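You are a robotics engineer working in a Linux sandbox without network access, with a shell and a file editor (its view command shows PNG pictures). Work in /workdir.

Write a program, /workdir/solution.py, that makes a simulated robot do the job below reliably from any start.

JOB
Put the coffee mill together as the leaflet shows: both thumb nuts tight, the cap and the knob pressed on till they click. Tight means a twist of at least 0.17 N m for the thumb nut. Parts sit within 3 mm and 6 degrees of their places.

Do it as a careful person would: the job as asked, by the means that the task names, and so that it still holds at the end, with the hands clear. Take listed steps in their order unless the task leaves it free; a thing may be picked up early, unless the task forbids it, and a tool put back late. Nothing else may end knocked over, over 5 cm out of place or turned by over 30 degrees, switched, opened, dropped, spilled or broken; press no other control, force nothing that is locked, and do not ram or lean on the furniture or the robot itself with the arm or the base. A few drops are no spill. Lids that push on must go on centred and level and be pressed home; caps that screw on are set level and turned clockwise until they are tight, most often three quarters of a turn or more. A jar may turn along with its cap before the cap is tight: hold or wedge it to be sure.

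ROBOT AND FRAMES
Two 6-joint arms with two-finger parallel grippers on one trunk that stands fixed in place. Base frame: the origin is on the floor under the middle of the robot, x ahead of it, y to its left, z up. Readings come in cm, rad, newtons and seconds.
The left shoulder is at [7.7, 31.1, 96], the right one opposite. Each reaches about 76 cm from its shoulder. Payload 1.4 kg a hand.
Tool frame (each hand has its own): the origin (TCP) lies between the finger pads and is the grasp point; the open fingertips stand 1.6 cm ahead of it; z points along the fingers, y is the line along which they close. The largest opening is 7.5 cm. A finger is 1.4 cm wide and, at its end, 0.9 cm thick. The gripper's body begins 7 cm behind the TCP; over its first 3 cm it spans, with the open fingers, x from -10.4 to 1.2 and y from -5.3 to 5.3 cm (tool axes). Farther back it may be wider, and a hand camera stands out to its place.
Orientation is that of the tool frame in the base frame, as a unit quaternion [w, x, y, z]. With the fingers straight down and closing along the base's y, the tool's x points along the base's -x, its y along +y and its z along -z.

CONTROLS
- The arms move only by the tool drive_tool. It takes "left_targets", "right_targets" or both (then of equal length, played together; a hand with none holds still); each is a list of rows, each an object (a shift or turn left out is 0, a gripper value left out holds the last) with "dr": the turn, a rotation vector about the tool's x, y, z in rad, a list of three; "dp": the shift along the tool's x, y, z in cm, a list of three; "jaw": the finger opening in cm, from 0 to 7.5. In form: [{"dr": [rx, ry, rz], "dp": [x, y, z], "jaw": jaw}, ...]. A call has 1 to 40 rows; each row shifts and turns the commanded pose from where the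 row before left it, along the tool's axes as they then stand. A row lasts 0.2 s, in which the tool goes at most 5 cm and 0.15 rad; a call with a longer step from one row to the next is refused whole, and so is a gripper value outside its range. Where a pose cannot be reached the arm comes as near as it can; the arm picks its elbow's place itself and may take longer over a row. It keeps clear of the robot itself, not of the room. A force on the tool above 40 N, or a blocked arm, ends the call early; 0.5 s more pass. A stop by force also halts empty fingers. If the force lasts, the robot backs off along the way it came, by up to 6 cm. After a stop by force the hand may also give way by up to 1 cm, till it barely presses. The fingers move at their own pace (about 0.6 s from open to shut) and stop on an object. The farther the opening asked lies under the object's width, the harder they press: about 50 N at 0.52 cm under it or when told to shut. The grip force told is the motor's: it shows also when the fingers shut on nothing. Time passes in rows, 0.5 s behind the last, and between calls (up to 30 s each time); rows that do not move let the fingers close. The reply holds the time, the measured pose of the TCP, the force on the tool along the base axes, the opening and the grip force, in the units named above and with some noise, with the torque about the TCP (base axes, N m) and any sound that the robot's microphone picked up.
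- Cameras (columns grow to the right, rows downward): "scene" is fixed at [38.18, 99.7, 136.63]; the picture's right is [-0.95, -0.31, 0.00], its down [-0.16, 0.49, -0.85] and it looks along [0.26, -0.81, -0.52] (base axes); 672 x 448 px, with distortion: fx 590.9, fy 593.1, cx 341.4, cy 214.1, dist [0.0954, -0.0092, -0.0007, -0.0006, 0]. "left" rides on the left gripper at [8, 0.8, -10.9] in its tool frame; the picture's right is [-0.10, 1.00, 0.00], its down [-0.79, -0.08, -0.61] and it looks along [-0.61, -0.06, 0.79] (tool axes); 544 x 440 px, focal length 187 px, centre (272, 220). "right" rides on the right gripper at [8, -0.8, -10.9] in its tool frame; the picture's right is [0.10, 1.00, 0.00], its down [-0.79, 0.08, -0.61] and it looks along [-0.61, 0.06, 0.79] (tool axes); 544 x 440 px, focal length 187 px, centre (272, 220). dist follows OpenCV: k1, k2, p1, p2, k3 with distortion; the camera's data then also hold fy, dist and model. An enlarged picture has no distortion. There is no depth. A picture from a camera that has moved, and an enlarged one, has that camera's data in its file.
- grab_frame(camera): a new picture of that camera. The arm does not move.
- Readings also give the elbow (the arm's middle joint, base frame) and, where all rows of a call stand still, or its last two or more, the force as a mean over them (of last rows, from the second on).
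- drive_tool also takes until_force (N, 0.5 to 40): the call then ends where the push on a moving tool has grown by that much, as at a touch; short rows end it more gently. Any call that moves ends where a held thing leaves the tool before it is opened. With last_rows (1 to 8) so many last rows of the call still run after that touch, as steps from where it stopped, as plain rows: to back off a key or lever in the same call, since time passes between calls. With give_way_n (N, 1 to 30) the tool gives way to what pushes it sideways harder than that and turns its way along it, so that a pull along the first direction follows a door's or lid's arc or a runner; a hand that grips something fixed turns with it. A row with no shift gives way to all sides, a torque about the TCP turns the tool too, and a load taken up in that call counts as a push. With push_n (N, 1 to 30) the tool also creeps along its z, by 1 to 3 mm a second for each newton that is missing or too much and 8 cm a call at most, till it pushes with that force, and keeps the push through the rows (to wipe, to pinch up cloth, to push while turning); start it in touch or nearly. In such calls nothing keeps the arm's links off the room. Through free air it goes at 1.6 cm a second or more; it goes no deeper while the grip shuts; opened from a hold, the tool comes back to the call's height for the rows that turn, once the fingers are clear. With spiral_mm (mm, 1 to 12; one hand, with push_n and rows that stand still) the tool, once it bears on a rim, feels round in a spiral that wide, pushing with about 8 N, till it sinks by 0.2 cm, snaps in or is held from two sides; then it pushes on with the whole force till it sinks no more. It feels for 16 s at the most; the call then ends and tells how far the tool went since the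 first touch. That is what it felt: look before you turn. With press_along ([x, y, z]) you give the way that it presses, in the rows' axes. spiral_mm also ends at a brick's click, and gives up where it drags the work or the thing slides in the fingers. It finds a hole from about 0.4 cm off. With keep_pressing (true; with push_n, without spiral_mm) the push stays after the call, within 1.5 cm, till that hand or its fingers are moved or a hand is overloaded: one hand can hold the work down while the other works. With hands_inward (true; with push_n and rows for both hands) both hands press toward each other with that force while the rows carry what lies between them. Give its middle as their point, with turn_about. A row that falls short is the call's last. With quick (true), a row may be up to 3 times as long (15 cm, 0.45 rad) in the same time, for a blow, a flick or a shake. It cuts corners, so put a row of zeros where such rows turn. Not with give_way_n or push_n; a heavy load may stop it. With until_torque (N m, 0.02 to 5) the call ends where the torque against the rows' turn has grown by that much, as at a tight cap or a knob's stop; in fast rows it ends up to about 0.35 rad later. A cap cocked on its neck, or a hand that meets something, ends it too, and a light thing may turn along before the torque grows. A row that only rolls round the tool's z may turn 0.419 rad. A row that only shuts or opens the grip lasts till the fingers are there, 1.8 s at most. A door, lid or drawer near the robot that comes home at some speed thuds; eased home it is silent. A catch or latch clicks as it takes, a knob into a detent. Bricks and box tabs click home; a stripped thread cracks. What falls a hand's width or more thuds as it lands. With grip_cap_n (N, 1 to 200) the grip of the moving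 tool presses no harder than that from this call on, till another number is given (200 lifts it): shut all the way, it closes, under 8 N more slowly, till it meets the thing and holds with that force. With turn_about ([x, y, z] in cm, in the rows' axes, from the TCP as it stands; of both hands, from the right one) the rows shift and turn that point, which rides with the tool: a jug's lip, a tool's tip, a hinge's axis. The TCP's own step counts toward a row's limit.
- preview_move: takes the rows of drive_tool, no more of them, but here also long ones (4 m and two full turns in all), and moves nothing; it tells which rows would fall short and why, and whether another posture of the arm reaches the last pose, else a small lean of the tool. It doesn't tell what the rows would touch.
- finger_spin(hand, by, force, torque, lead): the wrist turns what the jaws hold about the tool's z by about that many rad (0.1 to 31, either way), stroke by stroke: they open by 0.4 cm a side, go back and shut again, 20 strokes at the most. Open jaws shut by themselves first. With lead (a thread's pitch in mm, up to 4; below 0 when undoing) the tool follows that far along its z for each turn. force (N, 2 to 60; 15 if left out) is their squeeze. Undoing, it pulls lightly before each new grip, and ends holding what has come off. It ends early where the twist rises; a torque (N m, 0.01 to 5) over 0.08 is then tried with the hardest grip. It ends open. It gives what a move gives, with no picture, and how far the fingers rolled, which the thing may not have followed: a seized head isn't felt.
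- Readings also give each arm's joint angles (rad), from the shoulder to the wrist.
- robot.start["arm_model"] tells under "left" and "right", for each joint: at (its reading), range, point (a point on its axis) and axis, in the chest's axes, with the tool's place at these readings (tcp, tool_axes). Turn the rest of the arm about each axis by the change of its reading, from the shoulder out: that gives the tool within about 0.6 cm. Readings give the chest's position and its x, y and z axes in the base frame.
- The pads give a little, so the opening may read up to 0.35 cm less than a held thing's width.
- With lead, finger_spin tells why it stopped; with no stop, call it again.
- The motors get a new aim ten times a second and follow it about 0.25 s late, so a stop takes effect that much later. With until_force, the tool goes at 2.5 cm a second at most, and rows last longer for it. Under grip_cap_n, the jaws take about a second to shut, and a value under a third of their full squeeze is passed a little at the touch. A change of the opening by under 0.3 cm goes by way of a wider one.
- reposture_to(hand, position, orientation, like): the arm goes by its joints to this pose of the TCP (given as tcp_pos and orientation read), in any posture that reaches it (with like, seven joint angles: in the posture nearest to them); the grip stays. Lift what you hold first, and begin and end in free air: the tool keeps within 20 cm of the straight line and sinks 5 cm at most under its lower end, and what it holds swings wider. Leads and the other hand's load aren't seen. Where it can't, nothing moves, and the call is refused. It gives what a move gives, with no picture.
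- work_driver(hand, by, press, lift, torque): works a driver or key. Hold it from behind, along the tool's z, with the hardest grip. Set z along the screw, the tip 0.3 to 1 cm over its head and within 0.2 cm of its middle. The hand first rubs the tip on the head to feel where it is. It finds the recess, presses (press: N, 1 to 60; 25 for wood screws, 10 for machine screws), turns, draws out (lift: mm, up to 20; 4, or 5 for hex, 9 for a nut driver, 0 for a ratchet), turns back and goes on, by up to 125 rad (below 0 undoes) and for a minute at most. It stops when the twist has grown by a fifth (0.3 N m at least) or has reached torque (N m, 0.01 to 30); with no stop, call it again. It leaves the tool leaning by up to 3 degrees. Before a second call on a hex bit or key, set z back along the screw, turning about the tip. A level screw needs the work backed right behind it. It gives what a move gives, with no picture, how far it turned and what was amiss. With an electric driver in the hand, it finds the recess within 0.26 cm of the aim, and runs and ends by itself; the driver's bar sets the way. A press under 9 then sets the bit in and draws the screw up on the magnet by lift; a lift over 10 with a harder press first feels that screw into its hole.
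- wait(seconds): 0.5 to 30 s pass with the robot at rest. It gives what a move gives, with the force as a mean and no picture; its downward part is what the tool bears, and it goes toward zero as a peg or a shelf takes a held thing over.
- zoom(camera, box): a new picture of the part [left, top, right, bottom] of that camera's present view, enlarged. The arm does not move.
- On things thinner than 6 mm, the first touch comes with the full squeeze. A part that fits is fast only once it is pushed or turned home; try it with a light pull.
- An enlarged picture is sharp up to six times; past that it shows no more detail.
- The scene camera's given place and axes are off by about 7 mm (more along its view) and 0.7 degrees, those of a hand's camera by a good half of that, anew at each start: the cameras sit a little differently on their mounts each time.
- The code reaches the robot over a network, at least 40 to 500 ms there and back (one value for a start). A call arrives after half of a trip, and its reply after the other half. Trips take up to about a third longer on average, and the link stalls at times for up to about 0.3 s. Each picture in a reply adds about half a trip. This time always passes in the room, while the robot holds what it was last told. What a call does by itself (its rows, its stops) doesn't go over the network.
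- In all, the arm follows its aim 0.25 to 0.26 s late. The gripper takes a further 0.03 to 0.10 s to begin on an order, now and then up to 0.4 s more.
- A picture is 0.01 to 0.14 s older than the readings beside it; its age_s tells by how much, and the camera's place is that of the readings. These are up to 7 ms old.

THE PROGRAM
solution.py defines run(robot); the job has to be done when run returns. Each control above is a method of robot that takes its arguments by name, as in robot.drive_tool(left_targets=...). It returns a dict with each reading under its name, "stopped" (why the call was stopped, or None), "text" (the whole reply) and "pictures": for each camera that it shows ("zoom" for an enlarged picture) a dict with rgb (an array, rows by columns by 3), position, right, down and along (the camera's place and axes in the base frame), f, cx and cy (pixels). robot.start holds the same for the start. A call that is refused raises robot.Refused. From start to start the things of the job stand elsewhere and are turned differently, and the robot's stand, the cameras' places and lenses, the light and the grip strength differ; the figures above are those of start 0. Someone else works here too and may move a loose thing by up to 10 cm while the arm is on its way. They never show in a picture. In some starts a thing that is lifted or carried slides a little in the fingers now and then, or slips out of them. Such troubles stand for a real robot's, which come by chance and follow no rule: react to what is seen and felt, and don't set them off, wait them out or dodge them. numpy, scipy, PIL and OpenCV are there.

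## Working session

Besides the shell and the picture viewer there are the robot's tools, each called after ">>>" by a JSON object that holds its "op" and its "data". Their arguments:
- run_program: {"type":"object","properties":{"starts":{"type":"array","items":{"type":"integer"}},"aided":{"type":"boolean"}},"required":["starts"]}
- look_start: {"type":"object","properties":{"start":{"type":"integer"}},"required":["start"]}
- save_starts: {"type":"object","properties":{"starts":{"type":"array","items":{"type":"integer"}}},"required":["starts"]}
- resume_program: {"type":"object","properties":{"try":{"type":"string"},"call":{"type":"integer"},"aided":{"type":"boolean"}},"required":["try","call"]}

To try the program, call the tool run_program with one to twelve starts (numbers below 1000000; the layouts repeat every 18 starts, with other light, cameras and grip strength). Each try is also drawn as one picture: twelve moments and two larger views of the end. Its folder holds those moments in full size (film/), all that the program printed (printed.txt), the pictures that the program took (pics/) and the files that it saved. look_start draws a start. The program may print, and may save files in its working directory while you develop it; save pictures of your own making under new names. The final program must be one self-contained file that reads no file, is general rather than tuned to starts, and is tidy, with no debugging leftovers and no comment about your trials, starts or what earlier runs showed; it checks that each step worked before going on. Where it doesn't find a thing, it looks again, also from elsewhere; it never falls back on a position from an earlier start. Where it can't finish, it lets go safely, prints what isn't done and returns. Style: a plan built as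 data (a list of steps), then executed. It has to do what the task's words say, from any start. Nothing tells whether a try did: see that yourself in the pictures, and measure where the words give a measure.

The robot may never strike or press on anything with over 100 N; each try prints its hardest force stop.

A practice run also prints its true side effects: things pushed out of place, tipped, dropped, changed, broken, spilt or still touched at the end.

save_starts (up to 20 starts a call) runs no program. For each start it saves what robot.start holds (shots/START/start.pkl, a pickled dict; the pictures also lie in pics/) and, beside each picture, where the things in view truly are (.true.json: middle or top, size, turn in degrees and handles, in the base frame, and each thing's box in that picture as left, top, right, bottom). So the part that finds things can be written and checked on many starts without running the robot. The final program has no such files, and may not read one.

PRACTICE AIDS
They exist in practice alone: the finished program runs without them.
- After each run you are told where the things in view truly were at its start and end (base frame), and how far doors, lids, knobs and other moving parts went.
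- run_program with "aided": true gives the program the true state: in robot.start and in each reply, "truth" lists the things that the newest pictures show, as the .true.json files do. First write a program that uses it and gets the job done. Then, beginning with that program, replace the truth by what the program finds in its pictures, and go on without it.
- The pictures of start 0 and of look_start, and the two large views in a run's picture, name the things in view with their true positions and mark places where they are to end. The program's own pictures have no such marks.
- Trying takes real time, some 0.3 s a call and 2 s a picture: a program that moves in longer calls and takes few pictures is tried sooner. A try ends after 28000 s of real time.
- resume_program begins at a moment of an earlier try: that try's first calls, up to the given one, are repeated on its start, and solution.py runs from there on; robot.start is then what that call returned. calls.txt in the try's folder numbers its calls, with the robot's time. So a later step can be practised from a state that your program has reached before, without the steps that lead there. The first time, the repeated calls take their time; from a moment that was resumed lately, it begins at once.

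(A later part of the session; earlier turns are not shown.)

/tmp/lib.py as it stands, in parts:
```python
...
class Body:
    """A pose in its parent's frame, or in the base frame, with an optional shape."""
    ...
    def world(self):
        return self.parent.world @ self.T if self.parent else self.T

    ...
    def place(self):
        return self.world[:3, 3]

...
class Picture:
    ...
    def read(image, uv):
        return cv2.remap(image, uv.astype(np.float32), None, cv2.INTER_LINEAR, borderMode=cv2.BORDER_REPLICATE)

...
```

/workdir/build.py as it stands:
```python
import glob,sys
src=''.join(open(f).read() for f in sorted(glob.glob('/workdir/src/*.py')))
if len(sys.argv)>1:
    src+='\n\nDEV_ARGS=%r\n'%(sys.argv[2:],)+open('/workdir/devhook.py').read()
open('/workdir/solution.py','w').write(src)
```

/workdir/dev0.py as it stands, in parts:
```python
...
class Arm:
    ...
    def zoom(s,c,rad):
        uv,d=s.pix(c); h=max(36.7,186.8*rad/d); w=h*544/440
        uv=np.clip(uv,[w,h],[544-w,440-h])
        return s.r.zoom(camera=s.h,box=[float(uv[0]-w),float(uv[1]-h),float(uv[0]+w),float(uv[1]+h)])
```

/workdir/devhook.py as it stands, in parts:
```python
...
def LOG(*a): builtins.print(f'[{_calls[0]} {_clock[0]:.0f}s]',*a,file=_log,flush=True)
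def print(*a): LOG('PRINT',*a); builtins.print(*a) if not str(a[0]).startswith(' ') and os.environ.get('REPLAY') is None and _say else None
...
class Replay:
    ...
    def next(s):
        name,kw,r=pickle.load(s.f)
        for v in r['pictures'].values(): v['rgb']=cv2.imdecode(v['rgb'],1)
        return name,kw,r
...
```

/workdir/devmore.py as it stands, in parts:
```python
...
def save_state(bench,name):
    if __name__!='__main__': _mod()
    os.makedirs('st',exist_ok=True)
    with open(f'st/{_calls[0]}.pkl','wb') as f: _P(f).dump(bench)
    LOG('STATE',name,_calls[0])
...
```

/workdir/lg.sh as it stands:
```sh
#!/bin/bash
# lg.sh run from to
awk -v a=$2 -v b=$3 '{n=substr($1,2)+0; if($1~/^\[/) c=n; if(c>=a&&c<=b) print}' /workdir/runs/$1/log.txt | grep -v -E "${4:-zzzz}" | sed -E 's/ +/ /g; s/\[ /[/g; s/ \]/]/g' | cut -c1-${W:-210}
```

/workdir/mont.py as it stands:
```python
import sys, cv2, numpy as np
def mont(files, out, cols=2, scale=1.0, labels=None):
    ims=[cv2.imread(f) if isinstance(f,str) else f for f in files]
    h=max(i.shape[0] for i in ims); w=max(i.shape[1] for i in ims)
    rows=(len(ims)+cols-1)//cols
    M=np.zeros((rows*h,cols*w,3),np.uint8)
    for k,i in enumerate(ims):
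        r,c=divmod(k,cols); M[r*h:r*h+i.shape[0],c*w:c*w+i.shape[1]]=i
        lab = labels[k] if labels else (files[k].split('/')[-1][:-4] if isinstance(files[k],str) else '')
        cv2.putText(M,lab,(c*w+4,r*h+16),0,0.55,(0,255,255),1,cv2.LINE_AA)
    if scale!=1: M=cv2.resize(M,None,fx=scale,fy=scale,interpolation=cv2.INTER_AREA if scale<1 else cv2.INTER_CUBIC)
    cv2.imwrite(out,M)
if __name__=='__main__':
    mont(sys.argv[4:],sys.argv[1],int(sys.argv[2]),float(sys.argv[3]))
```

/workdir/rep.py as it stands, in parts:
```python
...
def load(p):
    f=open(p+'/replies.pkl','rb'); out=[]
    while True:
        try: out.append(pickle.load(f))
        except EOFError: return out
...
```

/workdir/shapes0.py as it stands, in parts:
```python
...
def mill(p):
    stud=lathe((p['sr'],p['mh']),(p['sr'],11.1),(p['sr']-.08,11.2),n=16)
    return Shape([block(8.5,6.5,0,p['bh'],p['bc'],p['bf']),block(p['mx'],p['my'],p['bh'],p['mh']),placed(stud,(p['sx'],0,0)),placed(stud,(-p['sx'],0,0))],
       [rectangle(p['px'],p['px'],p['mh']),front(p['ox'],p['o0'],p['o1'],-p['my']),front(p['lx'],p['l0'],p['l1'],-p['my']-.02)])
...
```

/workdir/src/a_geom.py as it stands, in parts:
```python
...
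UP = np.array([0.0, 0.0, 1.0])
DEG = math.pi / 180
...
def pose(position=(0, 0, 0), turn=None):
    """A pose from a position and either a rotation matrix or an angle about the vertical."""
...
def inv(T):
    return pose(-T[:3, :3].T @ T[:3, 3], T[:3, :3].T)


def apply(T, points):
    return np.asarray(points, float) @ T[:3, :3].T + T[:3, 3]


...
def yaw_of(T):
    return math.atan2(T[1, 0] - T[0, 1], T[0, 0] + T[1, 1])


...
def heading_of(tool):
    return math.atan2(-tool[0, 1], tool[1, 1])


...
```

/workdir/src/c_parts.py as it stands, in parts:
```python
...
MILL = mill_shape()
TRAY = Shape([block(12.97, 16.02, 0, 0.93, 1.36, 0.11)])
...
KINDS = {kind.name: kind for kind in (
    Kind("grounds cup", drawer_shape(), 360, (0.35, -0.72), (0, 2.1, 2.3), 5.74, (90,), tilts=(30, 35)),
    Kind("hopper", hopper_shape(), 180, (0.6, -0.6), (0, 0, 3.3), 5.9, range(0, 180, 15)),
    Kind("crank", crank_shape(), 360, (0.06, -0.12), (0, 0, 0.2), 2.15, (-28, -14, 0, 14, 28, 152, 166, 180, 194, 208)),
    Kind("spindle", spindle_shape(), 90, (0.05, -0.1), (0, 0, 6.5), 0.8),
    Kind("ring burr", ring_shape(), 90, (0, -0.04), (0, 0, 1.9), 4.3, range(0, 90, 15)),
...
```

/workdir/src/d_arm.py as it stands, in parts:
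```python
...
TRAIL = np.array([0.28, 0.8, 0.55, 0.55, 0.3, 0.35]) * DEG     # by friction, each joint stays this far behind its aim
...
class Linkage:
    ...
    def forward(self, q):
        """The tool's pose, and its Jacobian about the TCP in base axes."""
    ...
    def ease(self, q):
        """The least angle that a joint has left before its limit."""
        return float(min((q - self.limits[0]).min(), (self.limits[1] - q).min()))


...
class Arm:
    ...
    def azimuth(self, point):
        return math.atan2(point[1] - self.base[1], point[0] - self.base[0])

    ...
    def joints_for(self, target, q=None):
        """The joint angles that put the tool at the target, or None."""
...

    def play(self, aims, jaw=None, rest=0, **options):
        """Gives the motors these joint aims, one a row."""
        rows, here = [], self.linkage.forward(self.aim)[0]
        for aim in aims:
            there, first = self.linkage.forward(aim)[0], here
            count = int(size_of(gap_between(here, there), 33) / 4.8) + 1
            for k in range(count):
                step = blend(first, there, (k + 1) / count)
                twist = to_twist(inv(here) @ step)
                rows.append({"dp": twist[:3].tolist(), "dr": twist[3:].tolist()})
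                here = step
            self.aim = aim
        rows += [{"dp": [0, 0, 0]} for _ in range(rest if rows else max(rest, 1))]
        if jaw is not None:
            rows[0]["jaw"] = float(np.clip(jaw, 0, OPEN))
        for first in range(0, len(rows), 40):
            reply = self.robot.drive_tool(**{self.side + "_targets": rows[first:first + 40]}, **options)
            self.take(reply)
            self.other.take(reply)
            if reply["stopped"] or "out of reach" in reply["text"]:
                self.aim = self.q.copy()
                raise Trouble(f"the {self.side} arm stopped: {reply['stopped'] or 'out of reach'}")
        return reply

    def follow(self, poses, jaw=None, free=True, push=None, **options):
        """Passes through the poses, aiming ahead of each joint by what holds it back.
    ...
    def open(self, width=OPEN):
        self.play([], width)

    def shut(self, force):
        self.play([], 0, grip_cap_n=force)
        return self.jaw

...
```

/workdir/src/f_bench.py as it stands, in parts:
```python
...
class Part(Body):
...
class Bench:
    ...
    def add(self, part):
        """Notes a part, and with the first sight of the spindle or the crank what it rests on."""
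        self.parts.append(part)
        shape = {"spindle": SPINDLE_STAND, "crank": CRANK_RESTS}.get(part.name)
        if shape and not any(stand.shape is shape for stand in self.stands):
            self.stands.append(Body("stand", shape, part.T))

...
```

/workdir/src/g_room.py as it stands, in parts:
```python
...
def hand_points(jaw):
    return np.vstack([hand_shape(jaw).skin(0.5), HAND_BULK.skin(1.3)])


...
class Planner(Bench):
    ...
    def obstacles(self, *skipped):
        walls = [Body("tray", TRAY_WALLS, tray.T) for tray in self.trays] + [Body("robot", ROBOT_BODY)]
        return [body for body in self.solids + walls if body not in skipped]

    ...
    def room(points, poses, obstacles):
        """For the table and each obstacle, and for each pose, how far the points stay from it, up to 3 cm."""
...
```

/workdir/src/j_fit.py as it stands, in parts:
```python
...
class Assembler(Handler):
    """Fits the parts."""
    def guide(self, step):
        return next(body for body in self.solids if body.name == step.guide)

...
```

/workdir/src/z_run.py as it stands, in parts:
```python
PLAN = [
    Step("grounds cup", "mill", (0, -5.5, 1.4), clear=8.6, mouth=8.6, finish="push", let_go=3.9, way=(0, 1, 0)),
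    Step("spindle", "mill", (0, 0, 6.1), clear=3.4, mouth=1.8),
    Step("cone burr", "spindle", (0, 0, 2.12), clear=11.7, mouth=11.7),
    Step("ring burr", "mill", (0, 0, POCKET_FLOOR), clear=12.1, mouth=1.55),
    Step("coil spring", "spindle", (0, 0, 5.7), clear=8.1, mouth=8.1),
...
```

>>> {"op": "resume_program", "data": {"try": "014_start3", "call": 314, "aided": true}}

```text
start 3: the program ran to its end; ended at 603 s after 169 calls; force stops 0; side effects: mill nut1 is still touched; picture: runs/015_start3/film.png
truly, at the start (base frame, cm): coffee mill middle [53.0, 9.3, 79.6], turned -89.0 degrees; grounds cup middle [45.9, 43.7, 76.6], turned -85.0 degrees; mill spindle middle [65.4, 31.9, 81.4], turned -85.0 degrees; cone burr middle [55.9, 31.1, 76.3], turned -85.0 degrees; coil spring middle [57.1, 40.2, 75.7], turned -85.0 degrees; ring burr middle [46.0, 30.2, 76.0], turned -85.0 degrees; bean hopper middle [64.4, -13.8, 77.2], turned -87.0 degrees; hopper cover middle [54.2, -9.2, 75.5], turned -87.0 degrees; setting ring middle [44.9, -25.9, 75.1], turned -87.0 degrees; mill crank middle [44.5, -16.2, 76.8], turned -87.0 degrees; thumb nut middle [63.0, 47.3, 75.3], turned -85.0 degrees; thumb nut middle [63.6, 40.8, 75.3], turned -85.0 degrees; spindle cap middle [54.5, -16.7, 75.3], turned -87.0 degrees; crank knob middle [54.8, -23.7, 76.3], turned -87.0 degrees; crank tray middle [54.5, -16.2, 74.9], turned -87.0 degrees; duster middle [47.4, 62.4, 74.7]
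truly, at the end (base frame, cm): coffee mill middle [53.0, 9.2, 79.6], turned -89.0 degrees; grounds cup middle [50.4, 9.2, 77.5], turned -89.0 degrees; mill spindle middle [53.0, 9.2, 87.0], turned -86.0 degrees; cone burr middle [53.0, 9.3, 84.0], turned -86.0 degrees; coil spring middle [53.0, 9.2, 87.0], turned -126.0 degrees; ring burr middle [53.0, 9.2, 83.4], turned -89.0 degrees; bean hopper middle [53.1, 9.2, 86.2], turned -89.0 degrees; hopper cover middle [54.2, -9.2, 75.5], turned -87.0 degrees; setting ring middle [44.9, -25.9, 75.1], turned -87.0 degrees; mill crank middle [44.5, -16.2, 76.8], turned -87.0 degrees; thumb nut middle [63.0, 47.3, 75.3], turned -85.0 degrees; thumb nut middle [52.9, 15.2, 84.9], turned -16.0 degrees; spindle cap middle [54.5, -16.7, 75.3], turned -87.0 degrees; crank knob middle [54.8, -23.7, 76.3], turned -87.0 degrees; burr tray middle [53.8, 37.9, 75.1], turned -85.0 degrees; crank tray middle [54.5, -16.2, 74.9], turned -87.0 degrees
```

```bash
cd /workdir; W=200 ./lg.sh 015_start3 0 900 "play|settle" | cut -c1-190; cat runs/015_start3/printed.txt | tail
```

```text
[320 394s] z0 0.7691482921973716
[321 396s] stroke 0 z 0.74 head lag 0.4 tw -0.44 [-0.08 0.1 0.06] [-0.5 -0.1 0.4] xy [0.05 -0.05] short [-0.1 0.1 -0.54 0.92 -0.47 -0.31]
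[322 398s] stroke 0 z 0.70 head lag 0.1 tw -0.51 [-0.07 -0.01 0.07] [-3.1 0.2 0.2] xy [-0.02 -0.08] short [-0.1 0.07 -0.19 0.28 -0.35 -0.28]
[323 398s] TRUTH [{'name': 'thumb nut', 'centre': [52.8, 15.3, 85.2], 'size': [2.4, 2.4, 1.6], 'yaw': 74.0, 'tilt': 0, 'foot_top_z': [84.4, 86.0]}]
[329 407s] z0 0.7974435012734347
[330 409s] stroke 1 z 0.68 head lag 0.3 tw -0.12 [0.04 -0.08 0.03] [-1.6 0.4 1.3] xy [-0.01 -0.12] short [-0.25 -0.23 0.12 -0.02 -0.6 -0.36]
[331 411s] stroke 1 z 0.74 head lag 0.2 tw -1.10 [0.01 0.07 0.04] [-0.5 0.3 0.] xy [-0.01 -0.12] short [-0.19 0.29 -0.36 0.5 -0.47 -0.6]
[332 411s] TRUTH [{'name': 'thumb nut', 'centre': [52.8, 15.3, 85.2], 'size': [2.4, 2.4, 1.6], 'yaw': -17.0, 'tilt': 0, 'foot_top_z': [84.4, 86.0]}]
[339 420s] z0 0.6949726707625672
[340 423s] stroke 2 z 0.62 head lag 0.4 tw -0.05 [0. -0.05 0.06] [-1.3 0. 0.6] xy [-0.05 -0.15] short [-0.31 -0.22 0.37 -0.5 -0.67 -0.47]
[341 425s] stroke 2 z 0.61 head lag 0.4 tw -0.12 [-0.03 0.02 0.02] [-0.6 0.8 0.8] xy [-0.06 -0.16] short [-0.19 -0.03 0.06 0.08 -0.35 -0.82]
[342 425s] TRUTH [{'name': 'thumb nut', 'centre': [52.8, 15.3, 85.2], 'size': [2.4, 2.4, 1.6], 'yaw': -107.0, 'tilt': 0, 'foot_top_z': [84.4, 86.0]}]
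[349 434s] z0 0.6128436627223408
[350 436s] stroke 3 z 0.56 head lag 0.4 tw -0.34 [-0.04 -0.02 0.04] [-0.3 0.2 -0.5] xy [0.03 -0.27] short [-0.42 -0.15 -0.03 0.38 -0.68 -0.64]
[351 439s] stroke 3 z 0.55 head lag 0.6 tw -2.16 [-0.01 0.09 -0.04] [-1.5 1.3 0.9] xy [-0.05 -0.33] short [-0.43 0.4 -0.76 1.19 -0.45 -1.39]
[352 439s] TRUTH [{'name': 'thumb nut', 'centre': [52.8, 15.3, 85.2], 'size': [2.4, 2.4, 1.6], 'yaw': 163.0, 'tilt': 0, 'foot_top_z': [84.4, 86.0]}]
[358 447s] z0 0.5892388810745359
[359 449s] stroke 4 z 0.52 head lag 0.2 tw -0.34 [0.06 0.01 0.02] [-2. 1.7 0.5] xy [0.01 -0.25] short [-0.22 -0.1 -0.32 0.77 -0.21 -0.53]
[360 452s] stroke 4 z 0.52 head lag 0.2 tw -0.18 [0.07 0. 0.03] [-4.4 0. 1.1] xy [-0.02 -0.21] short [-0.06 -0.09 -0.03 0.28 0.2 -0.6]
[361 452s] TRUTH [{'name': 'thumb nut', 'centre': [52.8, 15.3, 85.1], 'size': [2.4, 2.4, 1.6], 'yaw': 73.0, 'tilt': 0, 'foot_top_z': [84.3, 85.9]}]
[371 464s] z0 0.533433231506308
[372 466s] stroke 5 z 0.45 head lag 0.4 tw -0.33 [0. -0.03 0.06] [-1.9 1.3 0.6] xy [-0.01 -0.28] short [-0.31 -0.16 -0.13 0.49 -0.39 -0.76]
[373 468s] stroke 5 z 0.46 head lag 0.3 tw -0.31 [0. -0.01 0.02] [-2.9 0.4 0.6] xy [-0.06 -0.31] short [-0.23 -0.05 -0.03 0.29 0.05 -0.93]
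[374 468s] TRUTH [{'name': 'thumb nut', 'centre': [52.9, 15.3, 85.1], 'size': [2.4, 2.4, 1.6], 'yaw': -17.0, 'tilt': 0, 'foot_top_z': [84.3, 85.9]}]
[386 482s] z0 0.5201371133126145
[387 484s] stroke 6 z 0.44 head lag 0.4 tw -0.42 [0.03 0.01 0.05] [-1.7 0.6 1.6] xy [0. -0.33] short [-0.38 -0.14 -0.25 0.73 -0.4 -0.76]
[388 486s] stroke 6 z 0.43 head lag 0.3 tw -0.73 [-0.03 -0.04 0.07] [-3.7 1. 2.2] xy [-0.06 -0.4] short [-0.33 0.01 -0.19 0.58 0.05 -1.1]
[389 486s] TRUTH [{'name': 'thumb nut', 'centre': [52.9, 15.3, 85.1], 'size': [2.4, 2.4, 1.6], 'yaw': -107.0, 'tilt': 0, 'foot_top_z': [84.3, 85.9]}]
[401 500s] z0 0.3809481888563937
[402 502s] stroke 7 z 0.33 head lag 0.5 tw -0.34 [-0.04 0.06 0.09] [-1.4 2.9 0.4] xy [-0.01 -0.32] short [-0.4 -0.16 0. 0.33 -0.51 -0.93]
[403 504s] stroke 7 z 0.33 head lag 0.6 tw -1.29 [0.01 0. 0.07] [-3.2 1. 2.6] xy [-0.07 -0.44] short [-0.41 0.13 -0.38 0.86 -0.06 -1.51]
[404 504s] TRUTH [{'name': 'thumb nut', 'centre': [52.9, 15.3, 85.1], 'size': [2.4, 2.4, 1.6], 'yaw': 163.0, 'tilt': 0, 'foot_top_z': [84.3, 85.9]}]
[416 517s] z0 0.36422672393656796
[417 520s] stroke 8 z 0.28 head lag 0.4 tw -0.08 [-0.02 -0.1 0.07] [-2. 0.6 -0.7] xy [-0.02 -0.34] short [-0.33 -0.34 0.33 -0.1 -0.26 -0.82]
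[418 522s] stroke 8 z 0.28 head lag 0.4 tw 0.00 [0. -0.06 0.04] [-4.7 0.5 1.1] xy [-0.07 -0.4] short [-0.43 -0.13 0.17 0.18 -0.22 -1.22]
[419 522s] TRUTH [{'name': 'thumb nut', 'centre': [52.9, 15.2, 85.0], 'size': [2.4, 2.4, 1.6], 'yaw': 73.0, 'tilt': 0, 'foot_top_z': [84.2, 85.8]}]
[427 532s] z0 0.2718920573012724
[428 534s] stroke 9 z 0.21 head lag 0.7 tw -0.29 [0.01 -0.01 0.04] [-4.2 2.2 3.3] xy [-0.01 -0.34] short [-0.47 -0.26 0.25 0.02 -0.69 -1.16]
[429 536s] stroke 9 z 0.22 head lag 0.8 tw -0.64 [-0.05 -0.02 0.] [-4. 1.1 1.4] xy [-0.06 -0.43] short [-0.43 -0.02 -0.04 0.56 -0.15 -1.75]
[430 536s] TRUTH [{'name': 'thumb nut', 'centre': [52.9, 15.2, 85.0], 'size': [2.4, 2.4, 1.6], 'yaw': -17.0, 'tilt': 0, 'foot_top_z': [84.2, 85.8]}]
[442 550s] z0 0.2742741030182714
[443 552s] stroke 10 z 0.18 head lag 1.0 tw -0.29 [-0.01 0. 0.08] [-4.1 2.7 2.1] xy [0.01 -0.36] short [-0.51 -0.37 0.38 -0.07 -0.8 -1.44]
[444 555s] stroke 10 z 0.18 head lag 0.8 tw -0.76 [0.04 0.03 0.03] [-5.1 1.3 1.5] xy [-0.04 -0.45] short [-0.46 -0.01 -0.07 0.68 -0.18 -1.91]
[445 555s] TRUTH [{'name': 'thumb nut', 'centre': [52.9, 15.2, 85.0], 'size': [2.4, 2.4, 1.6], 'yaw': -106.0, 'tilt': 0, 'foot_top_z': [84.2, 85.8]}]
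[457 568s] z0 0.2691525962782748
[458 570s] stroke 11 z 0.23 head lag 0.7 tw -0.36 [-0.04 0.07 0.09] [-2.9 2.9 2.4] xy [0.09 -0.39] short [-0.42 -0.27 0.07 0.58 -0.5 -1.22]
[459 573s] stroke 11 z 0.23 head lag 0.7 tw -1.14 [-0.02 -0.01 0.07] [-3.4 1.9 0.4] xy [-0.03 -0.5] short [-0.44 0.03 -0.27 0.94 0.07 -1.8]
[460 573s] TRUTH [{'name': 'thumb nut', 'centre': [52.9, 15.2, 85.0], 'size': [2.4, 2.4, 1.6], 'yaw': 163.0, 'tilt': 0, 'foot_top_z': [84.2, 85.8]}]
[469 584s] z0 0.29326135750424953
[470 586s] stroke 12 z 0.28 head lag 0.5 tw -0.31 [-0.03 0.06 0.04] [-2.8 2. -0.5] xy [0.12 -0.43] short [-0.48 -0.29 0.16 0.55 -0.52 -1.04]
[471 588s] stroke 12 z 0.26 head lag 0.9 tw -1.66 [0.01 0. 0.06] [-4.7 1.3 0.8] xy [-0.02 -0.55] short [-0.57 0.14 -0.45 1.26 -0.18 -2.14]
[472 588s] TRUTH [{'name': 'thumb nut', 'centre': [52.9, 15.2, 84.9], 'size': [2.4, 2.4, 1.6], 'yaw': 74.0, 'tilt': 0, 'foot_top_z': [84.1, 85.7]}]
[480 598s] z0 0.2884097005022852
[481 600s] stroke 13 z 0.22 head lag 0.6 tw -0.35 [0. 0.01 0.09] [-3.9 3. 1.6] xy [0.03 -0.37] short [-0.48 -0.26 0.1 0.36 -0.63 -1.04]
[482 603s] stroke 13 z 0.23 head lag 0.8 tw -0.36 [-0.04 -0.02 0.05] [-5.8 2.5 1.8] xy [-0.05 -0.45] short [-0.34 -0.15 0.05 0.53 0.18 -1.74]
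[483 603s] TRUTH [{'name': 'thumb nut', 'centre': [52.9, 15.2, 84.9], 'size': [2.4, 2.4, 1.6], 'yaw': -16.0, 'tilt': 0, 'foot_top_z': [84.1, 85.7]}]
[483 603s] STATE x 483
[483 603s] cpu 4.199963263
```

```bash
cd /workdir; ls runs/015_start3/pics | grep png | tr '\n' ' '; python - <<'E'
import glob,cv2
from mont import mont
fs=sorted(glob.glob('runs/015_start3/pics/*zoom.png'))
fs=[fs[i] for i in (0,3,6,9,11,13)]
mont([cv2.imread(f)[::-1,::-1] for f in fs],'v/a.png',3,0.8,labels=[f[-12:] for f in fs])
E
W=200 ./lg.sh 015_start3 314 323 | cut -c1-190;  W=200 ./lg.sh 015_start3 473 483 | cut -c1-190
```

```text
351_zoom.png 360_zoom.png 370_zoom.png 381_zoom.png 391_zoom.png 401_zoom.png 414_zoom.png 430_zoom.png 446_zoom.png 461_zoom.png 473_zoom.png 489_zoom.png 504_zoom.png 517_zoom.png 528_zoom.png [315 386s] play left 1 at [52.25 16.53 86.44] lag [-0.16 0.24 -0.08 0.12 -0.23 -0.11] sag [0.01 -0.32 -0.07 -0.54 -0.01 -0.09] F [-1.2 -0.5 0.] jaw 2.27
[316 388s] play left 0 at [52.28 16.54 86.43] lag [-0.14 0.21 -0.08 0.19 -0.21 -0.12] sag [0.01 -0.32 -0.07 -0.54 -0.01 -0.09] F [0. 0.2 -0.3] jaw 3.15
[317 391s] play left 12 at [51.27 15.46 86.46] lag [0.33 1. -0.63 0.19 -0.24 0.66] sag [0.01 -0.32 -0.07 -0.54 -0.01 -0.09] F [-0.3 1. -0.7] jaw 3.15
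[318 391s] play left 1 at [51.28 15.34 86.46] lag [0.21 0.87 -0.56 -0.7 -1.22 0.39] sag [0.12 -0.18 -0.13 -0.78 -0.29 0.14] F [-2.4 4. -0.3] jaw 3.15
[319 392s] play left 1 at [51.28 15.31 86.46] lag [0.22 0.87 -0.55 -0.7 -1.5 0.79] sag [0.12 -0.18 -0.13 -0.78 -0.29 0.14] F [-2.2 2.2 0.6] jaw 3.15
[319 392s] settle False 2 [0.05 -0.3 -0.1 -0.02 -0.04 -0.29]
[320 394s] play left 0 at [51.35 15.01 86.44] lag [0.21 0.78 -0.44 -0.52 -0.8 0.16] sag [0.12 -0.18 -0.13 -0.78 -0.29 0.14] F [-1.9 3.1 1.6] jaw 2.2
[320 394s] z0 0.7691482921973716
[321 396s] play left 8 at [51.53 15.87 86.41] lag [-0.28 1.55 -0.57 2.96 -0.43 -0.59] sag [0.12 -0.18 -0.13 -0.78 -0.29 0.14] F [-0.5 -0.1 0.4] jaw 2.2
[321 396s] stroke 0 z 0.74 head lag 0.4 tw -0.44 [-0.08 0.1 0.06] [-0.5 -0.1 0.4] xy [0.05 -0.05] short [-0.1 0.1 -0.54 0.92 -0.47 -0.31]
[322 398s] play left 8 at [52.27 16.3 86.38] lag [-0.28 1.51 -0.33 1.18 0.37 -0.55] sag [0.12 -0.18 -0.13 -0.78 -0.29 0.14] F [-3.1 0.2 0.2] jaw 2.2
[322 398s] stroke 0 z 0.70 head lag 0.1 tw -0.51 [-0.07 -0.01 0.07] [-3.1 0.2 0.2] xy [-0.02 -0.08] short [-0.1 0.07 -0.19 0.28 -0.35 -0.28]
[323 398s] TRUTH [{'name': 'thumb nut', 'centre': [52.8, 15.3, 85.2], 'size': [2.4, 2.4, 1.6], 'yaw': 74.0, 'tilt': 0, 'foot_top_z': [84.4, 86.0]}]
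[473 589s] play left 1 at [52.29 15.81 85.99] lag [-0.1 0.06 0.13 0.01 -0.01 -0.57] sag [0.99 0.04 -0.91 -3.36 -1.82 1.18] F [-4.8 3.9 -0.5] jaw 2.19
[474 590s] play left 0 at [52.84 14.94 86.23] lag [-0.78 0.04 0.15 2.1 0.73 -1.08] sag [0.99 0.04 -0.91 -3.36 -1.82 1.18] F [-2.3 0. 0.] jaw 3.18
[475 593s] play left 12 at [51.15 15.11 85.83] lag [0.03 0.72 -0.49 -0. -0.17 0.01] sag [0.99 0.04 -0.91 -3.36 -1.82 1.18] F [-6.4 4.9 0.] jaw 3.11
[476 594s] play left 1 at [51.18 15.1 85.87] lag [0.08 0.76 -0.4 -1.1 -0.02 0.17] sag [0.88 -0.03 -0.89 -3.75 -2.08 1.02] F [-5. 5.4 1.2] jaw 3.11
[477 595s] play left 1 at [51.2 15.09 85.85] lag [0.08 0.73 -0.41 -1.38 -0.03 0.46] sag [0.88 -0.03 -0.89 -3.75 -2.08 1.02] F [-5.1 5.4 2.1] jaw 3.11
[478 596s] play left 1 at [51.2 15.09 85.86] lag [0.08 0.74 -0.41 -1.57 -0.03 0.46] sag [0.88 -0.03 -0.89 -3.75 -2.08 1.02] F [-5.1 4.6 1.5] jaw 3.11
[479 597s] play left 1 at [51.2 15.08 85.86] lag [0.07 0.73 -0.4 -1.54 -0.03 0.46] sag [0.88 -0.03 -0.89 -3.75 -2.08 1.02] F [-5. 5.2 1.2] jaw 3.11
[479 597s] settle True 4 [0.13 -0.07 0.07 -0.38 -0.25 -0.1]
[480 598s] play left 0 at [51.37 14.72 85.95] lag [-0.09 0.68 -0.4 -0.84 0.07 0.06] sag [0.88 -0.03 -0.89 -3.75 -2.08 1.02] F [-4.9 4.4 1.8] jaw 2.15
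[480 598s] z0 0.2884097005022852
[481 600s] play left 8 at [51.53 15.55 85.89] lag [-0.66 1.2 0.06 2.41 -0.59 -1.32] sag [0.88 -0.03 -0.89 -3.75 -2.08 1.02] F [-3.9 3. 1.6] jaw 2.15
[481 600s] stroke 13 z 0.22 head lag 0.6 tw -0.35 [0. 0.01 0.09] [-3.9 3. 1.6] xy [0.03 -0.37] short [-0.48 -0.26 0.1 0.36 -0.63 -1.04]
[482 603s] play left 8 at [52.26 15.96 85.89] lag [-0.51 1.3 -0.1 1.42 0.9 -2.02] sag [0.88 -0.03 -0.89 -3.75 -2.08 1.02] F [-5.8 2.5 1.8] jaw 2.15
[482 603s] stroke 13 z 0.23 head lag 0.8 tw -0.36 [-0.04 -0.02 0.05] [-5.8 2.5 1.8] xy [-0.05 -0.45] short [-0.34 -0.15 0.05 0.53 0.18 -1.74]
[483 603s] TRUTH [{'name': 'thumb nut', 'centre': [52.9, 15.2, 84.9], 'size': [2.4, 2.4, 1.6], 'yaw': -16.0, 'tilt': 0, 'foot_top_z': [84.1, 85.7]}]
[483 603s] STATE x 483
[483 603s] cpu 4.199963263
```

View /workdir/v/a.png

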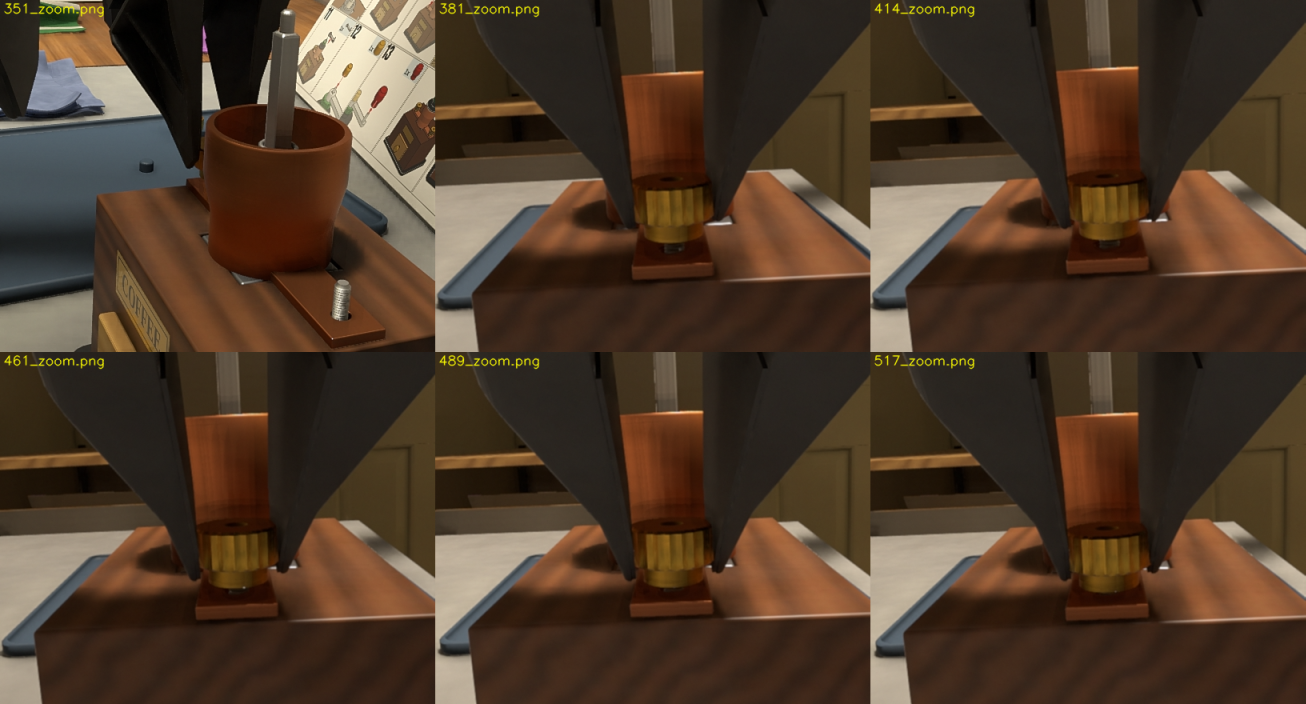

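```bash
cd /workdir; for f in m11.py m12.py m13.py; do echo "--- $f"; cat $f | head -50; done; cat devlib.py | head -60
```

```text
--- m11.py
from devlib import *
from dev0 import quat_R, Kin
from plot import *
ims=[]
for run in sorted(glob.glob('runs/008_*')):
    model,q0,off,log=pickle.load(open(run+'/log.pkl','rb')); K=Kin(model['left'],np.array([0,0,96.]))
    Qs=[]
    for tag,dq,r in log:
        q=np.array(r['left_joint angles'])[[0,1,3,4,5,6]]
        p,R,pts,axs=K.fk(q); J=np.r_[np.cross(axs,p-pts).T,axs.T]
        W=np.r_[[1/.01]*3,[1/.001]*3]
        e=np.r_[np.array(r['left_tcp_pos'])-off-p,rotvec(quat_R(r['left_orientation'])@R.T)]
        x=np.linalg.lstsq(np.r_[J*W[:,None],np.eye(6)/.0004],np.r_[e*W,np.zeros(6)],rcond=None)[0]
        Qs.append((q+x-q0)/DEG)
    Qs=np.array(Qs); C=np.array([l[1] for l in log]); tags=np.array([l[0] for l in log])
    for j in range(6): ims.append(plot([(C[tags==t,j],Qs[tags==t,j]) for t in('up','down')],f'j{j}',line=True))
    for t in ('n2','n4','n12','still','dither1','dither2'): print(t,(C-Qs)[tags==t].mean(0),(C-Qs)[tags==t].std(0))
    print((C-Qs)[tags=='dither1'])
sheet(ims,6)
--- m12.py
from devlib import *
from dev0 import quat_R, Kin
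from plot import *
D=[]
for i in (0,1,2,4,6,9,12,15):
    model,log=pickle.load(open(f'runs/006_start{i}/log.pkl','rb')); rows=[]
    for h,r,pic,cp,cR in log:
        K=Kin(model[h],np.array([0,0,96.])); q=np.array(r[h+'_joint angles'])[[0,1,3,4,5,6]]
        p,R,pts,axs=K.fk(q); J=np.r_[np.cross(axs,p-pts).T,axs.T]
        pr=np.array(r[h+'_tcp_pos']); Rr=quat_R(r[h+'_orientation'])
        e=np.linalg.solve(J,np.r_[cp-pr,rotvec(cR@Rr.T)])
        tau=J.T@np.r_[np.array(r[h+'_wrist_force'])/100,r[h+'_ft_torque']]
        rows.append(np.r_[e,tau])
    rows=np.array(rows); D.append(rows)
    print(i,[round(-np.polyfit(rows[:,j],rows[:,6+j],1)[0],1) for j in range(6)])
sheet([plot([(d[:,j]/DEG,d[:,6+j]) for d in D],f'joint {j}') for j in range(6)],6)
print(model['left'])
--- m13.py
from shapes2 import *
pics=[p for p in survey() if any(k in p.file for k in('start5/pics/064','start5/pics/063','start0/pics/063','start0/pics/074','start0/pics/062','start5/pics/070','start0/pics/069'))]
M=dict(P,fz=8.1,br=.5,ar=1.9,st=11.2,sr=.27)
def m2(p):
    body=loft([rectangle(p['mx'],p['my'],1),rectangle(p['mx'],p['my'],p['mh']),rectangle(p['px'],p['px'],p['mh']),rectangle(p['px'],p['px'],p['fz'])])
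    stud=lathe((p['sr'],p['mh']),(p['sr'],p['st']-.08),(p['sr']-.08,p['st']),n=16)
    return Shape([block(8.5,6.5,0,1,1.2,.13),body,placed(stud,(p['sx'],0,0)),placed(stud,(-p['sx'],0,0))],[circle(p['br'],p['fz']),circle(p['ar'],p['fz']),front(p['ox'],p['o0'],p['o1'],-p['my']),front(p['lx'],p['l0'],p['l1'],-p['my']-.02)])
B={i:Body('m',m2(M),truth_pose(i,'coffee mill')) for i in(0,5)}
pri={p.camera:(p.camera.T.copy(),spread(.2,.5)) for p in pics}
bundle(M,'fz br ar px sr sx st mh mx my ox o0 o1'.split(),{b:m2 for b in B.values()},[(p,B[p.camera.i],[p.camera.hand]) for p in pics],pri,bands=(.3,.15,.06),psig=.2,count=900)
mont([draw(p,[B[p.camera.i]],[p.camera.hand],1,.45) for p in pics],'v/a.png',4,.85)
T=TRUTH
for i in range(18):
    g=lambda n:[t for t in T[i] if t['name']==n]
    m=g('coffee mill')[0]; c=g('spindle cap'); r=g('ring burr'); k=g('mill crank')
    print(i,m['centre'][:2],m['yaw'],'cap',[(x['centre'][:2],x['yaw']) for x in c],'ring',[(x['centre'][:2],x['yaw']) for x in r])
import glob, json, pickle, os, sys
exec(open('/workdir/src/a_geom.py').read()); exec(open('/workdir/src/b_fit.py').read())
from mont import mont
np.set_printoptions(precision=2,suppress=True,linewidth=200)
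TRUTH=pickle.load(open('/workdir/truth0.pkl','rb'))
from scipy.spatial import ConvexHull
def hull(points):
    points = np.asarray(points, float); found = ConvexHull(points); faces = found.simplices.copy()
    a, b, c = points[faces].transpose(1, 0, 2)
    flip = (np.cross(b - a, c - a) * found.equations[:, :3]).sum(1) < 0
    faces[flip] = faces[flip, ::-1]
    return points, faces
def loadpic(f,cam=None):
    d=json.load(open(f[:-4]+'.json')); d['rgb']=cv2.imread(f)[:,:,::-1].copy()
    R=Rotation.from_matrix(np.array([d['right'],d['down'],d['along']]).T).as_matrix()
    T=pose(d['position'],R)
    p=Picture(d,cam or Body('cam',None,T)); p.T0=T; p.file=f
    return p
def draw(pic,bodies,others=(),scale=2,gamma=0.6,flip=True,count=500):
    im=(255*(pic.rgb[:,:,::-1]/255.)**gamma).astype(np.uint8)
    im=cv2.resize(im,None,fx=scale,fy=scale,interpolation=cv2.INTER_CUBIC)
    for b in bodies:
        o=Outline(pic,b,list(others)+list(bodies),count)
        if len(o)<2: continue
        o.search(0.06); g,t=o.misfit(Fit.noise(o)+0.3)
        for (u,v),tt in zip(o.uv,t):
            cv2.circle(im,(int(((u+.5)*scale-.5)*16),int(((v+.5)*scale-.5)*16)),14,(0,255,0) if tt>0.5 else (255,0,255),-1,cv2.LINE_AA,4)
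    return im[::-1,::-1].copy() if flip else im
def grid(r,step,dims=3):
    a=np.arange(-r,r+1e-9,step); return np.stack(np.meshgrid(*[a]*dims),-1).reshape(-1,dims)
def coarse(pics,bodies,others=(),r=1.8,step=0.2):
    G=grid(r,step); s=0
    for p in pics:
        for b in bodies:
            o=Outline(p,b,list(bodies)+list(others),120)
            if len(o)>10: s=s+o.scores(G,step*0.7)*len(o)
    if np.ndim(s): pics[0].camera.T=shifted(pics[0].camera.T,-G[np.argmax(s-np.linalg.norm(G,axis=1))])
def bundle(P,names,builders,views,priors,others=(),bands=(0.4,0.2,0.1,0.06,0.06),psig=0.5,count=400):
    """builders: body->fn(P); views: (picture, body[, occluders])"""
    free=list(priors); n=6*len(free); P0=dict(P)
    for band in bands:
        for b,fn in builders.items(): b.shape=fn(P)
        outs=[Outline(v[0],v[1],v[2] if len(v)>2 else others,count) for v in views]; outs=[o for o in outs if len(o)>5]
        for o in outs: o.search(band)
        cache={}
        for b,fn in builders.items():
            if fn not in cache: cache[fn]=np.array([(fn({**P,k:P[k]+1e-3}).points-b.shape.points)/1e-3 for k in names])
        for o in outs:
            if o.body in builders:
                d=cache[builders[o.body]]; o.dP=d[:,o.edges[:,0]]*(1-o.share)+d[:,o.edges[:,1]]*o.share
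            else: o.dP=np.zeros((len(names),len(o),3))
        for share in (0.5,0.5,0.35,0.25,0.18,0.12):
            H=np.zeros((n+len(names),)*2); g=np.zeros(len(H))
            for k,b in enumerate(free):
                e,I=priors[b]; s=slice(6*k,6*k+6); H[s,s]=I; g[s]=I@to_twist(inv(b.T)@e)
            for k,nm in enumerate(names): H[n+k,n+k]=psig**-2; g[n+k]=(P0[nm]-P[nm])*psig**-2
            for o in outs:
                sigma=max(share*o.width,Fit.noise(o)); gaps,trust=o.misfit(sigma)
                J=np.c_[o.jacobian(free),np.einsum('knd,nd->nk',o.dP,o.pull()@o.body.world[:3,:3])]
                w=trust/sigma**2*0.3
```

```bash
cd /workdir; cat > ideal.py <<'E'
# offline bench built from the truth of a layout (no robot)
import glob,pickle,sys,types,time,os
_src=''.join(open(f).read() for f in sorted(glob.glob('/workdir/src/*.py')))
exec(compile(_src,'solution_src','exec'))
np.set_printoptions(precision=2,suppress=True,linewidth=200)
TRUTH=pickle.load(open('/workdir/truth0.pkl','rb'))
START=pickle.load(open('/workdir/shots/0/start.pkl','rb'))
NAMES={'mill spindle':'spindle','bean hopper':'hopper','mill crank':'crank'}
def ideal(i):
    b=Assembler(types.SimpleNamespace(start=START))
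    for t in TRUTH[i]:
        n=NAMES.get(t['name'],t['name'])
        if 'yaw' not in t: continue
        T=pose((*t['centre'][:2],t['foot_top_z'][0]),t['yaw']*DEG)
        if n=='coffee mill': b.mill=Body('mill',MILL,T)
        elif 'tray' in n: b.trays.append(Body('tray',TRAY,T))
        elif n in KINDS:
            k=KINDS[n]; b.add(Part(k,T@pose(-k.shape.middle*[1,1,0])))
    return b
def assemble(b,upto):
    for step in PLAN[:upto]:
        if not getattr(step,'seat',None): continue
        p=next(p for p in b.parts if p.name==step.part and not p.fitted)
        p.T=b.guide(step).world@pose(step.seat); p.fitted=True
E
cat > t1.py <<'E'
from ideal import *
print([ (i,len(ideal(i).parts),len(ideal(i).trays)) for i in range(18)])
for i in range(18):
    b=ideal(i); assemble(b,8); nuts=[p for p in b.parts if p.name=='thumb nut']
    out=[]
    for nut in nuts:
      for arm in b.arms:
        best=[]
        for tilt in (25,35,45,55):
            hold=nut.kind.hold(0,tilt); obs=b.obstacles(nut); mid=arm.azimuth(nut.place)
            run=[];bb=[];q=None
            for h in mid+np.arange(84,-85,-4)*DEG:
                T=pose(nut.place+0.2*UP,h)@hold; q=arm.joints_for(T,q)
                ok=q is not None and arm.linkage.ease(q)>0.15 and b.room(hand_points(3.1),[T],obs).min()>0.4
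                run=run+[h] if ok else []; bb=max(bb,run,key=len)
            best.append(f'{tilt}:{bb[0]/DEG:.0f}..{bb[-1]/DEG:.0f}' if bb else '-')
        out.append(arm.side[0]+' '+' '.join(best))
    print(i,b.mill.place[:2],round(yaw_of(b.mill.T)/DEG),' | '.join(out))
E
export OMP_NUM_THREADS=1; time python t1.py
```

```text
[(0, 13, 1), (1, 13, 1), (2, 13, 1), (3, 13, 1), (4, 13, 1), (5, 13, 1), (6, 13, 1), (7, 12, 1), (8, 13, 1), (9, 13, 2), (10, 13, 1), (11, 13, 1), (12, 13, 1), (13, 13, 1), (14, 13, 1), (15, 13, 1), (16, 13, 1), (17, 13, 1)]
0 [51.6 11.5] -89 l 25:-63..-99 35:5..-99 45:9..-99 55:13..-99 | r - - - 55:14..6 | l 25:-88..-96 35:52..8 45:48..-0 55:48..-4 | r - 35:86..6 45:98..-2 55:102..-6
1 [54.9 15.1] -83 l 25:-58..-94 35:10..-94 45:14..-94 55:18..-90 | r - - - - | l 25:-67..-67 35:49..13 45:49..5 55:49..1 | r - - 45:74..6 55:86..2
2 [51.9 13.8] -100 l 25:-76..-96 35:-8..-96 45:-4..-96 55:-0..-92 | r - - - - | l 25:-98..-106 35:58..-2 45:54..-10 55:54..-14 | r - 35:84..-4 45:96..-12 55:104..-16
3 [53.   9.3] -89 l 25:-65..-101 35:3..-101 45:7..-101 55:11..-97 | r - - - 55:12..0 | l 25:-86..-90 35:38..6 45:42..-2 55:38..-6 | r - 35:87..7 45:95..-1 55:99..-5
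4 [52.1  9.3] -81 l 25:-54..-102 35:10..-102 45:14..-102 55:22..-98 | r - - 45:17..13 55:21..-3 | l 25:-77..-85 35:39..15 45:43..7 55:39..3 | r - 35:87..15 45:95..7 55:99..3
5 [52.2 11.8] -94 l 25:-71..-99 35:-3..-99 45:1..-99 55:9..-95 | r - - - - | l 25:-92..-100 35:52..4 45:52..-4 55:48..-8 | r - 35:86..2 45:98..-6 55:102..-10
6 [54.9  4.8] -117 l 25:-33..-41 35:-25..-85 45:-21..-89 55:-17..-93 | r - - - - | l - 35:31..-21 45:35..-29 55:39..-33 | r 25:85..37 35:97..-19 45:101..-27 55:105..-31
7 [55.1  9.2] -100 l 25:-77..-93 35:-9..-93 45:-5..-93 55:-1..-93 | r - - - - | l - 35:35..-5 45:39..-13 55:43..-17 | r - 35:79..-5 45:91..-9 55:99..-17
8 [52.8  3.4] -98 l 25:-71..-99 35:-3..-103 45:1..-99 55:5..-99 | r - - 45:-0..-4 55:4..-12 | l - 35:25..-3 45:29..-7 55:33..-15 | r 25:95..55 35:103..-1 45:103..-9 55:107..-13
9 [51.3 11.3] -83 l 25:-56..-100 35:8..-100 45:12..-100 55:20..-100 | r - - - 55:19..3 | l 25:-80..-88 35:48..12 45:48..4 55:48..-0 | r - 35:86..14 45:98..6 55:102..2
10 [51.5 14. ] -78 l 25:-53..-97 35:15..-97 45:19..-97 55:23..-97 | r - - - 55:24..12 | l 25:-77..-85 35:55..19 45:55..11 55:51..7 | r - 35:71..19 45:91..11 55:99..7
11 [52.1 14.8] -93 l 25:-67..-95 35:1..-95 45:5..-95 55:9..-91 | r - - - - | l 25:-93..-101 35:59..3 45:55..-5 55:55..-9 | r - 35:76..4 45:92..-4 55:100..-8
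12 [51.2 16.5] -72 l 25:-46..-94 35:22..-94 45:26..-94 55:30..-94 | r - - - 55:30..18 | l 25:-70..-78 35:58..26 45:58..18 55:58..14 | r - 35:49..33 45:85..17 55:93..13
13 [50.8 14.5] -90 l 25:-64..-96 35:4..-96 45:8..-96 55:12..-96 | r - - - - | l 25:-90..-98 35:58..6 45:54..-2 55:54..-6 | r - 35:81..5 45:97..1 55:101..-7
14 [52.6  8.5] -91 l 25:-66..-102 35:2..-102 45:6..-102 55:10..-98 | r - - - 55:12..-0 | l 25:-75..-75 35:37..5 45:41..-3 55:37..-7 | r 25:63..63 35:91..7 45:99..-1 55:103..-5
15 [52.7  4.5] -80 l 25:-55..-107 35:13..-107 45:17..-103 55:21..-103 | r - 35:14..14 45:18..-6 55:22..-14 | l - 35:19..15 45:31..11 55:35..3 | r 25:75..75 35:91..15 45:99..7 55:99..3
16 [53.5  2.9] -91 l 25:-64..-100 35:0..-100 45:4..-100 55:12..-100 | r - - 45:7..-5 55:11..-17 | l - 35:13..5 45:25..-3 55:29..-7 | r 25:86..62 35:98..6 45:102..-2 55:102..-6
17 [50.2 20.1] -79 l 25:-53..-89 35:15..-89 45:19..-89 55:23..-89 | r - - - - | l 25:-79..-87 35:65..17 45:65..9 55:61..5 | r - - 45:80..8 55:92..4
real	1m23.604s
user	1m22.929s
sys	0m0.532s
```

```bash
cd /workdir; python - <<'E'
import re
s=open('src/d_arm.py').read()
s=s.replace('''    def play(self, aims, jaw=None, rest=0, **options):
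        """Gives the motors these joint aims, one a row."""
        rows, here = [], self.linkage.forward(self.aim)[0]
''','''    def play(self, aims, jaw=None, jaw_first=False, **options):
        """Gives the motors these joint aims, one a row, and the fingers an opening: meanwhile, or first."""
        rows, here = [{"dp": [0, 0, 0]}] if jaw_first or not aims else [], self.linkage.forward(self.aim)[0]
''')
s=s.replace('''        rows += [{"dp": [0, 0, 0]} for _ in range(rest if rows else max(rest, 1))]
''','')
open('src/d_arm.py','w').write(s)
E
cat > exp/nut2.py <<'E'
def experiment(b,robot):
    arm=b.left; part=arm.held; axis=apply(b.mill.T,(-6,0,9.79))
    arm.friction.sag=np.array([0.01,-0.32,-0.07,-0.54,-0.01,-0.09])*DEG; arm.friction.trail=TRAIL.copy()
    high,low=4*DEG,-98*DEG
    hold=part.kind.hold(0,45)
    def swing(end,rate,**k):
        start=heading_of(arm.T)
        hs=np.linspace(start,end,int(abs(end-start)/rate)+2)[1:]
        return arm.follow([pose(axis+0.1*UP,h)@hold for h in hs],free=False,**k)
    def tq(): return arm.torque[2]+np.cross(arm.T[:3,3]-axis,arm.force)[2]/100
    def truth():
        r=robot.zoom(camera='left',box=[200,150,350,280])
        return [(t['yaw'],t['foot_top_z'][0]) for t in r.get('truth',[]) if t['name']=='thumb nut' and t['centre'][2]>80]
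    def off(): return apply(arm.T@inv(hold),(0,0,0))-axis
    hits=0
    for stroke in range(24):
        swing(high,0.14,jaw=3.15,jaw_first=True)
        LOG('  back',off(),arm.force)
        r=swing(low,0.14,jaw=0,jaw_first=True,grip_cap_n=8)
        LOG('stroke',stroke,'head lag %.1f'%((heading_of(arm.T)-low)/DEG),'tq %.2f'%tq(),arm.force,'off',off(),'jaw',arm.jaw,r['left_gripper_force'],truth())
        hits+=tq()>0.15
        if hits>1: break
    save_state(b,'x')
    swing(-30*DEG,0.14,jaw=3.15,jaw_first=True)
    arm.shut(45); h=heading_of(arm.T)
    for k in range(1,26):
        r=arm.follow([pose(axis+0.1*UP,h-k*1.5*DEG)@hold],free=False)
        LOG('firm',k*1.5,'turned %.1f'%((h-heading_of(arm.T))/DEG),'tq %.2f'%tq(),arm.torque[2],arm.force,'jaw',arm.jaw,truth())
        if 'crack' in r['text'] or tq()>1.5: break
E
python build.py dev /workdir/runs/015_start3/st/483.pkl /workdir/exp/nut2.py; tail -2 runs/015_start3/calls.txt
```

```text
482 602.6 s drive_tool
483 602.7 s zoom
```

>>> {"op": "resume_program", "data": {"try": "015_start3", "call": 483, "aided": true}}

```text
start 3: the program ran to its end; ended at 685 s after 29 calls; force stops 0; side effects: mill nut1 is still touched; picture: runs/016_start3/film.png
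truly, at the start (base frame, cm): coffee mill middle [53.0, 9.3, 79.6], turned -89.0 degrees; grounds cup middle [45.9, 43.7, 76.6], turned -85.0 degrees; mill spindle middle [65.4, 31.9, 81.4], turned -85.0 degrees; cone burr middle [55.9, 31.1, 76.3], turned -85.0 degrees; coil spring middle [57.1, 40.2, 75.7], turned -85.0 degrees; ring burr middle [46.0, 30.2, 76.0], turned -85.0 degrees; bean hopper middle [64.4, -13.8, 77.2], turned -87.0 degrees; hopper cover middle [54.2, -9.2, 75.5], turned -87.0 degrees; setting ring middle [44.9, -25.9, 75.1], turned -87.0 degrees; mill crank middle [44.5, -16.2, 76.8], turned -87.0 degrees; thumb nut middle [63.0, 47.3, 75.3], turned -85.0 degrees; thumb nut middle [63.6, 40.8, 75.3], turned -85.0 degrees; spindle cap middle [54.5, -16.7, 75.3], turned -87.0 degrees; crank knob middle [54.8, -23.7, 76.3], turned -87.0 degrees; crank tray middle [54.5, -16.2, 74.9], turned -87.0 degrees; duster middle [47.4, 62.4, 74.7]
truly, at the end (base frame, cm): coffee mill middle [53.0, 9.2, 79.6], turned -89.0 degrees; grounds cup middle [50.4, 9.2, 77.5], turned -89.0 degrees; mill spindle middle [53.0, 9.2, 87.0], turned -86.0 degrees; ring burr middle [53.0, 9.2, 83.4], turned -89.0 degrees; bean hopper middle [53.1, 9.2, 86.2], turned -89.0 degrees; hopper cover middle [54.2, -9.2, 75.5], turned -87.0 degrees; setting ring middle [44.9, -25.9, 75.1], turned -87.0 degrees; mill crank middle [44.5, -16.2, 76.8], turned -87.0 degrees; thumb nut middle [63.0, 47.3, 75.3], turned -85.0 degrees; thumb nut middle [52.9, 15.2, 84.7], turned -116.0 degrees; crank knob middle [54.8, -23.7, 76.3], turned -87.0 degrees; burr tray middle [53.8, 37.9, 75.1], turned -85.0 degrees; crank tray middle [54.5, -16.2, 74.9], turned -87.0 degrees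; mill leaflet middle [85.5, 40.8, 87.3], turned -98.0 degrees
le: the left arm stopped: stopped in row 14 (left hand): the held thing left the tool; the commanded pose is now the measured one
```

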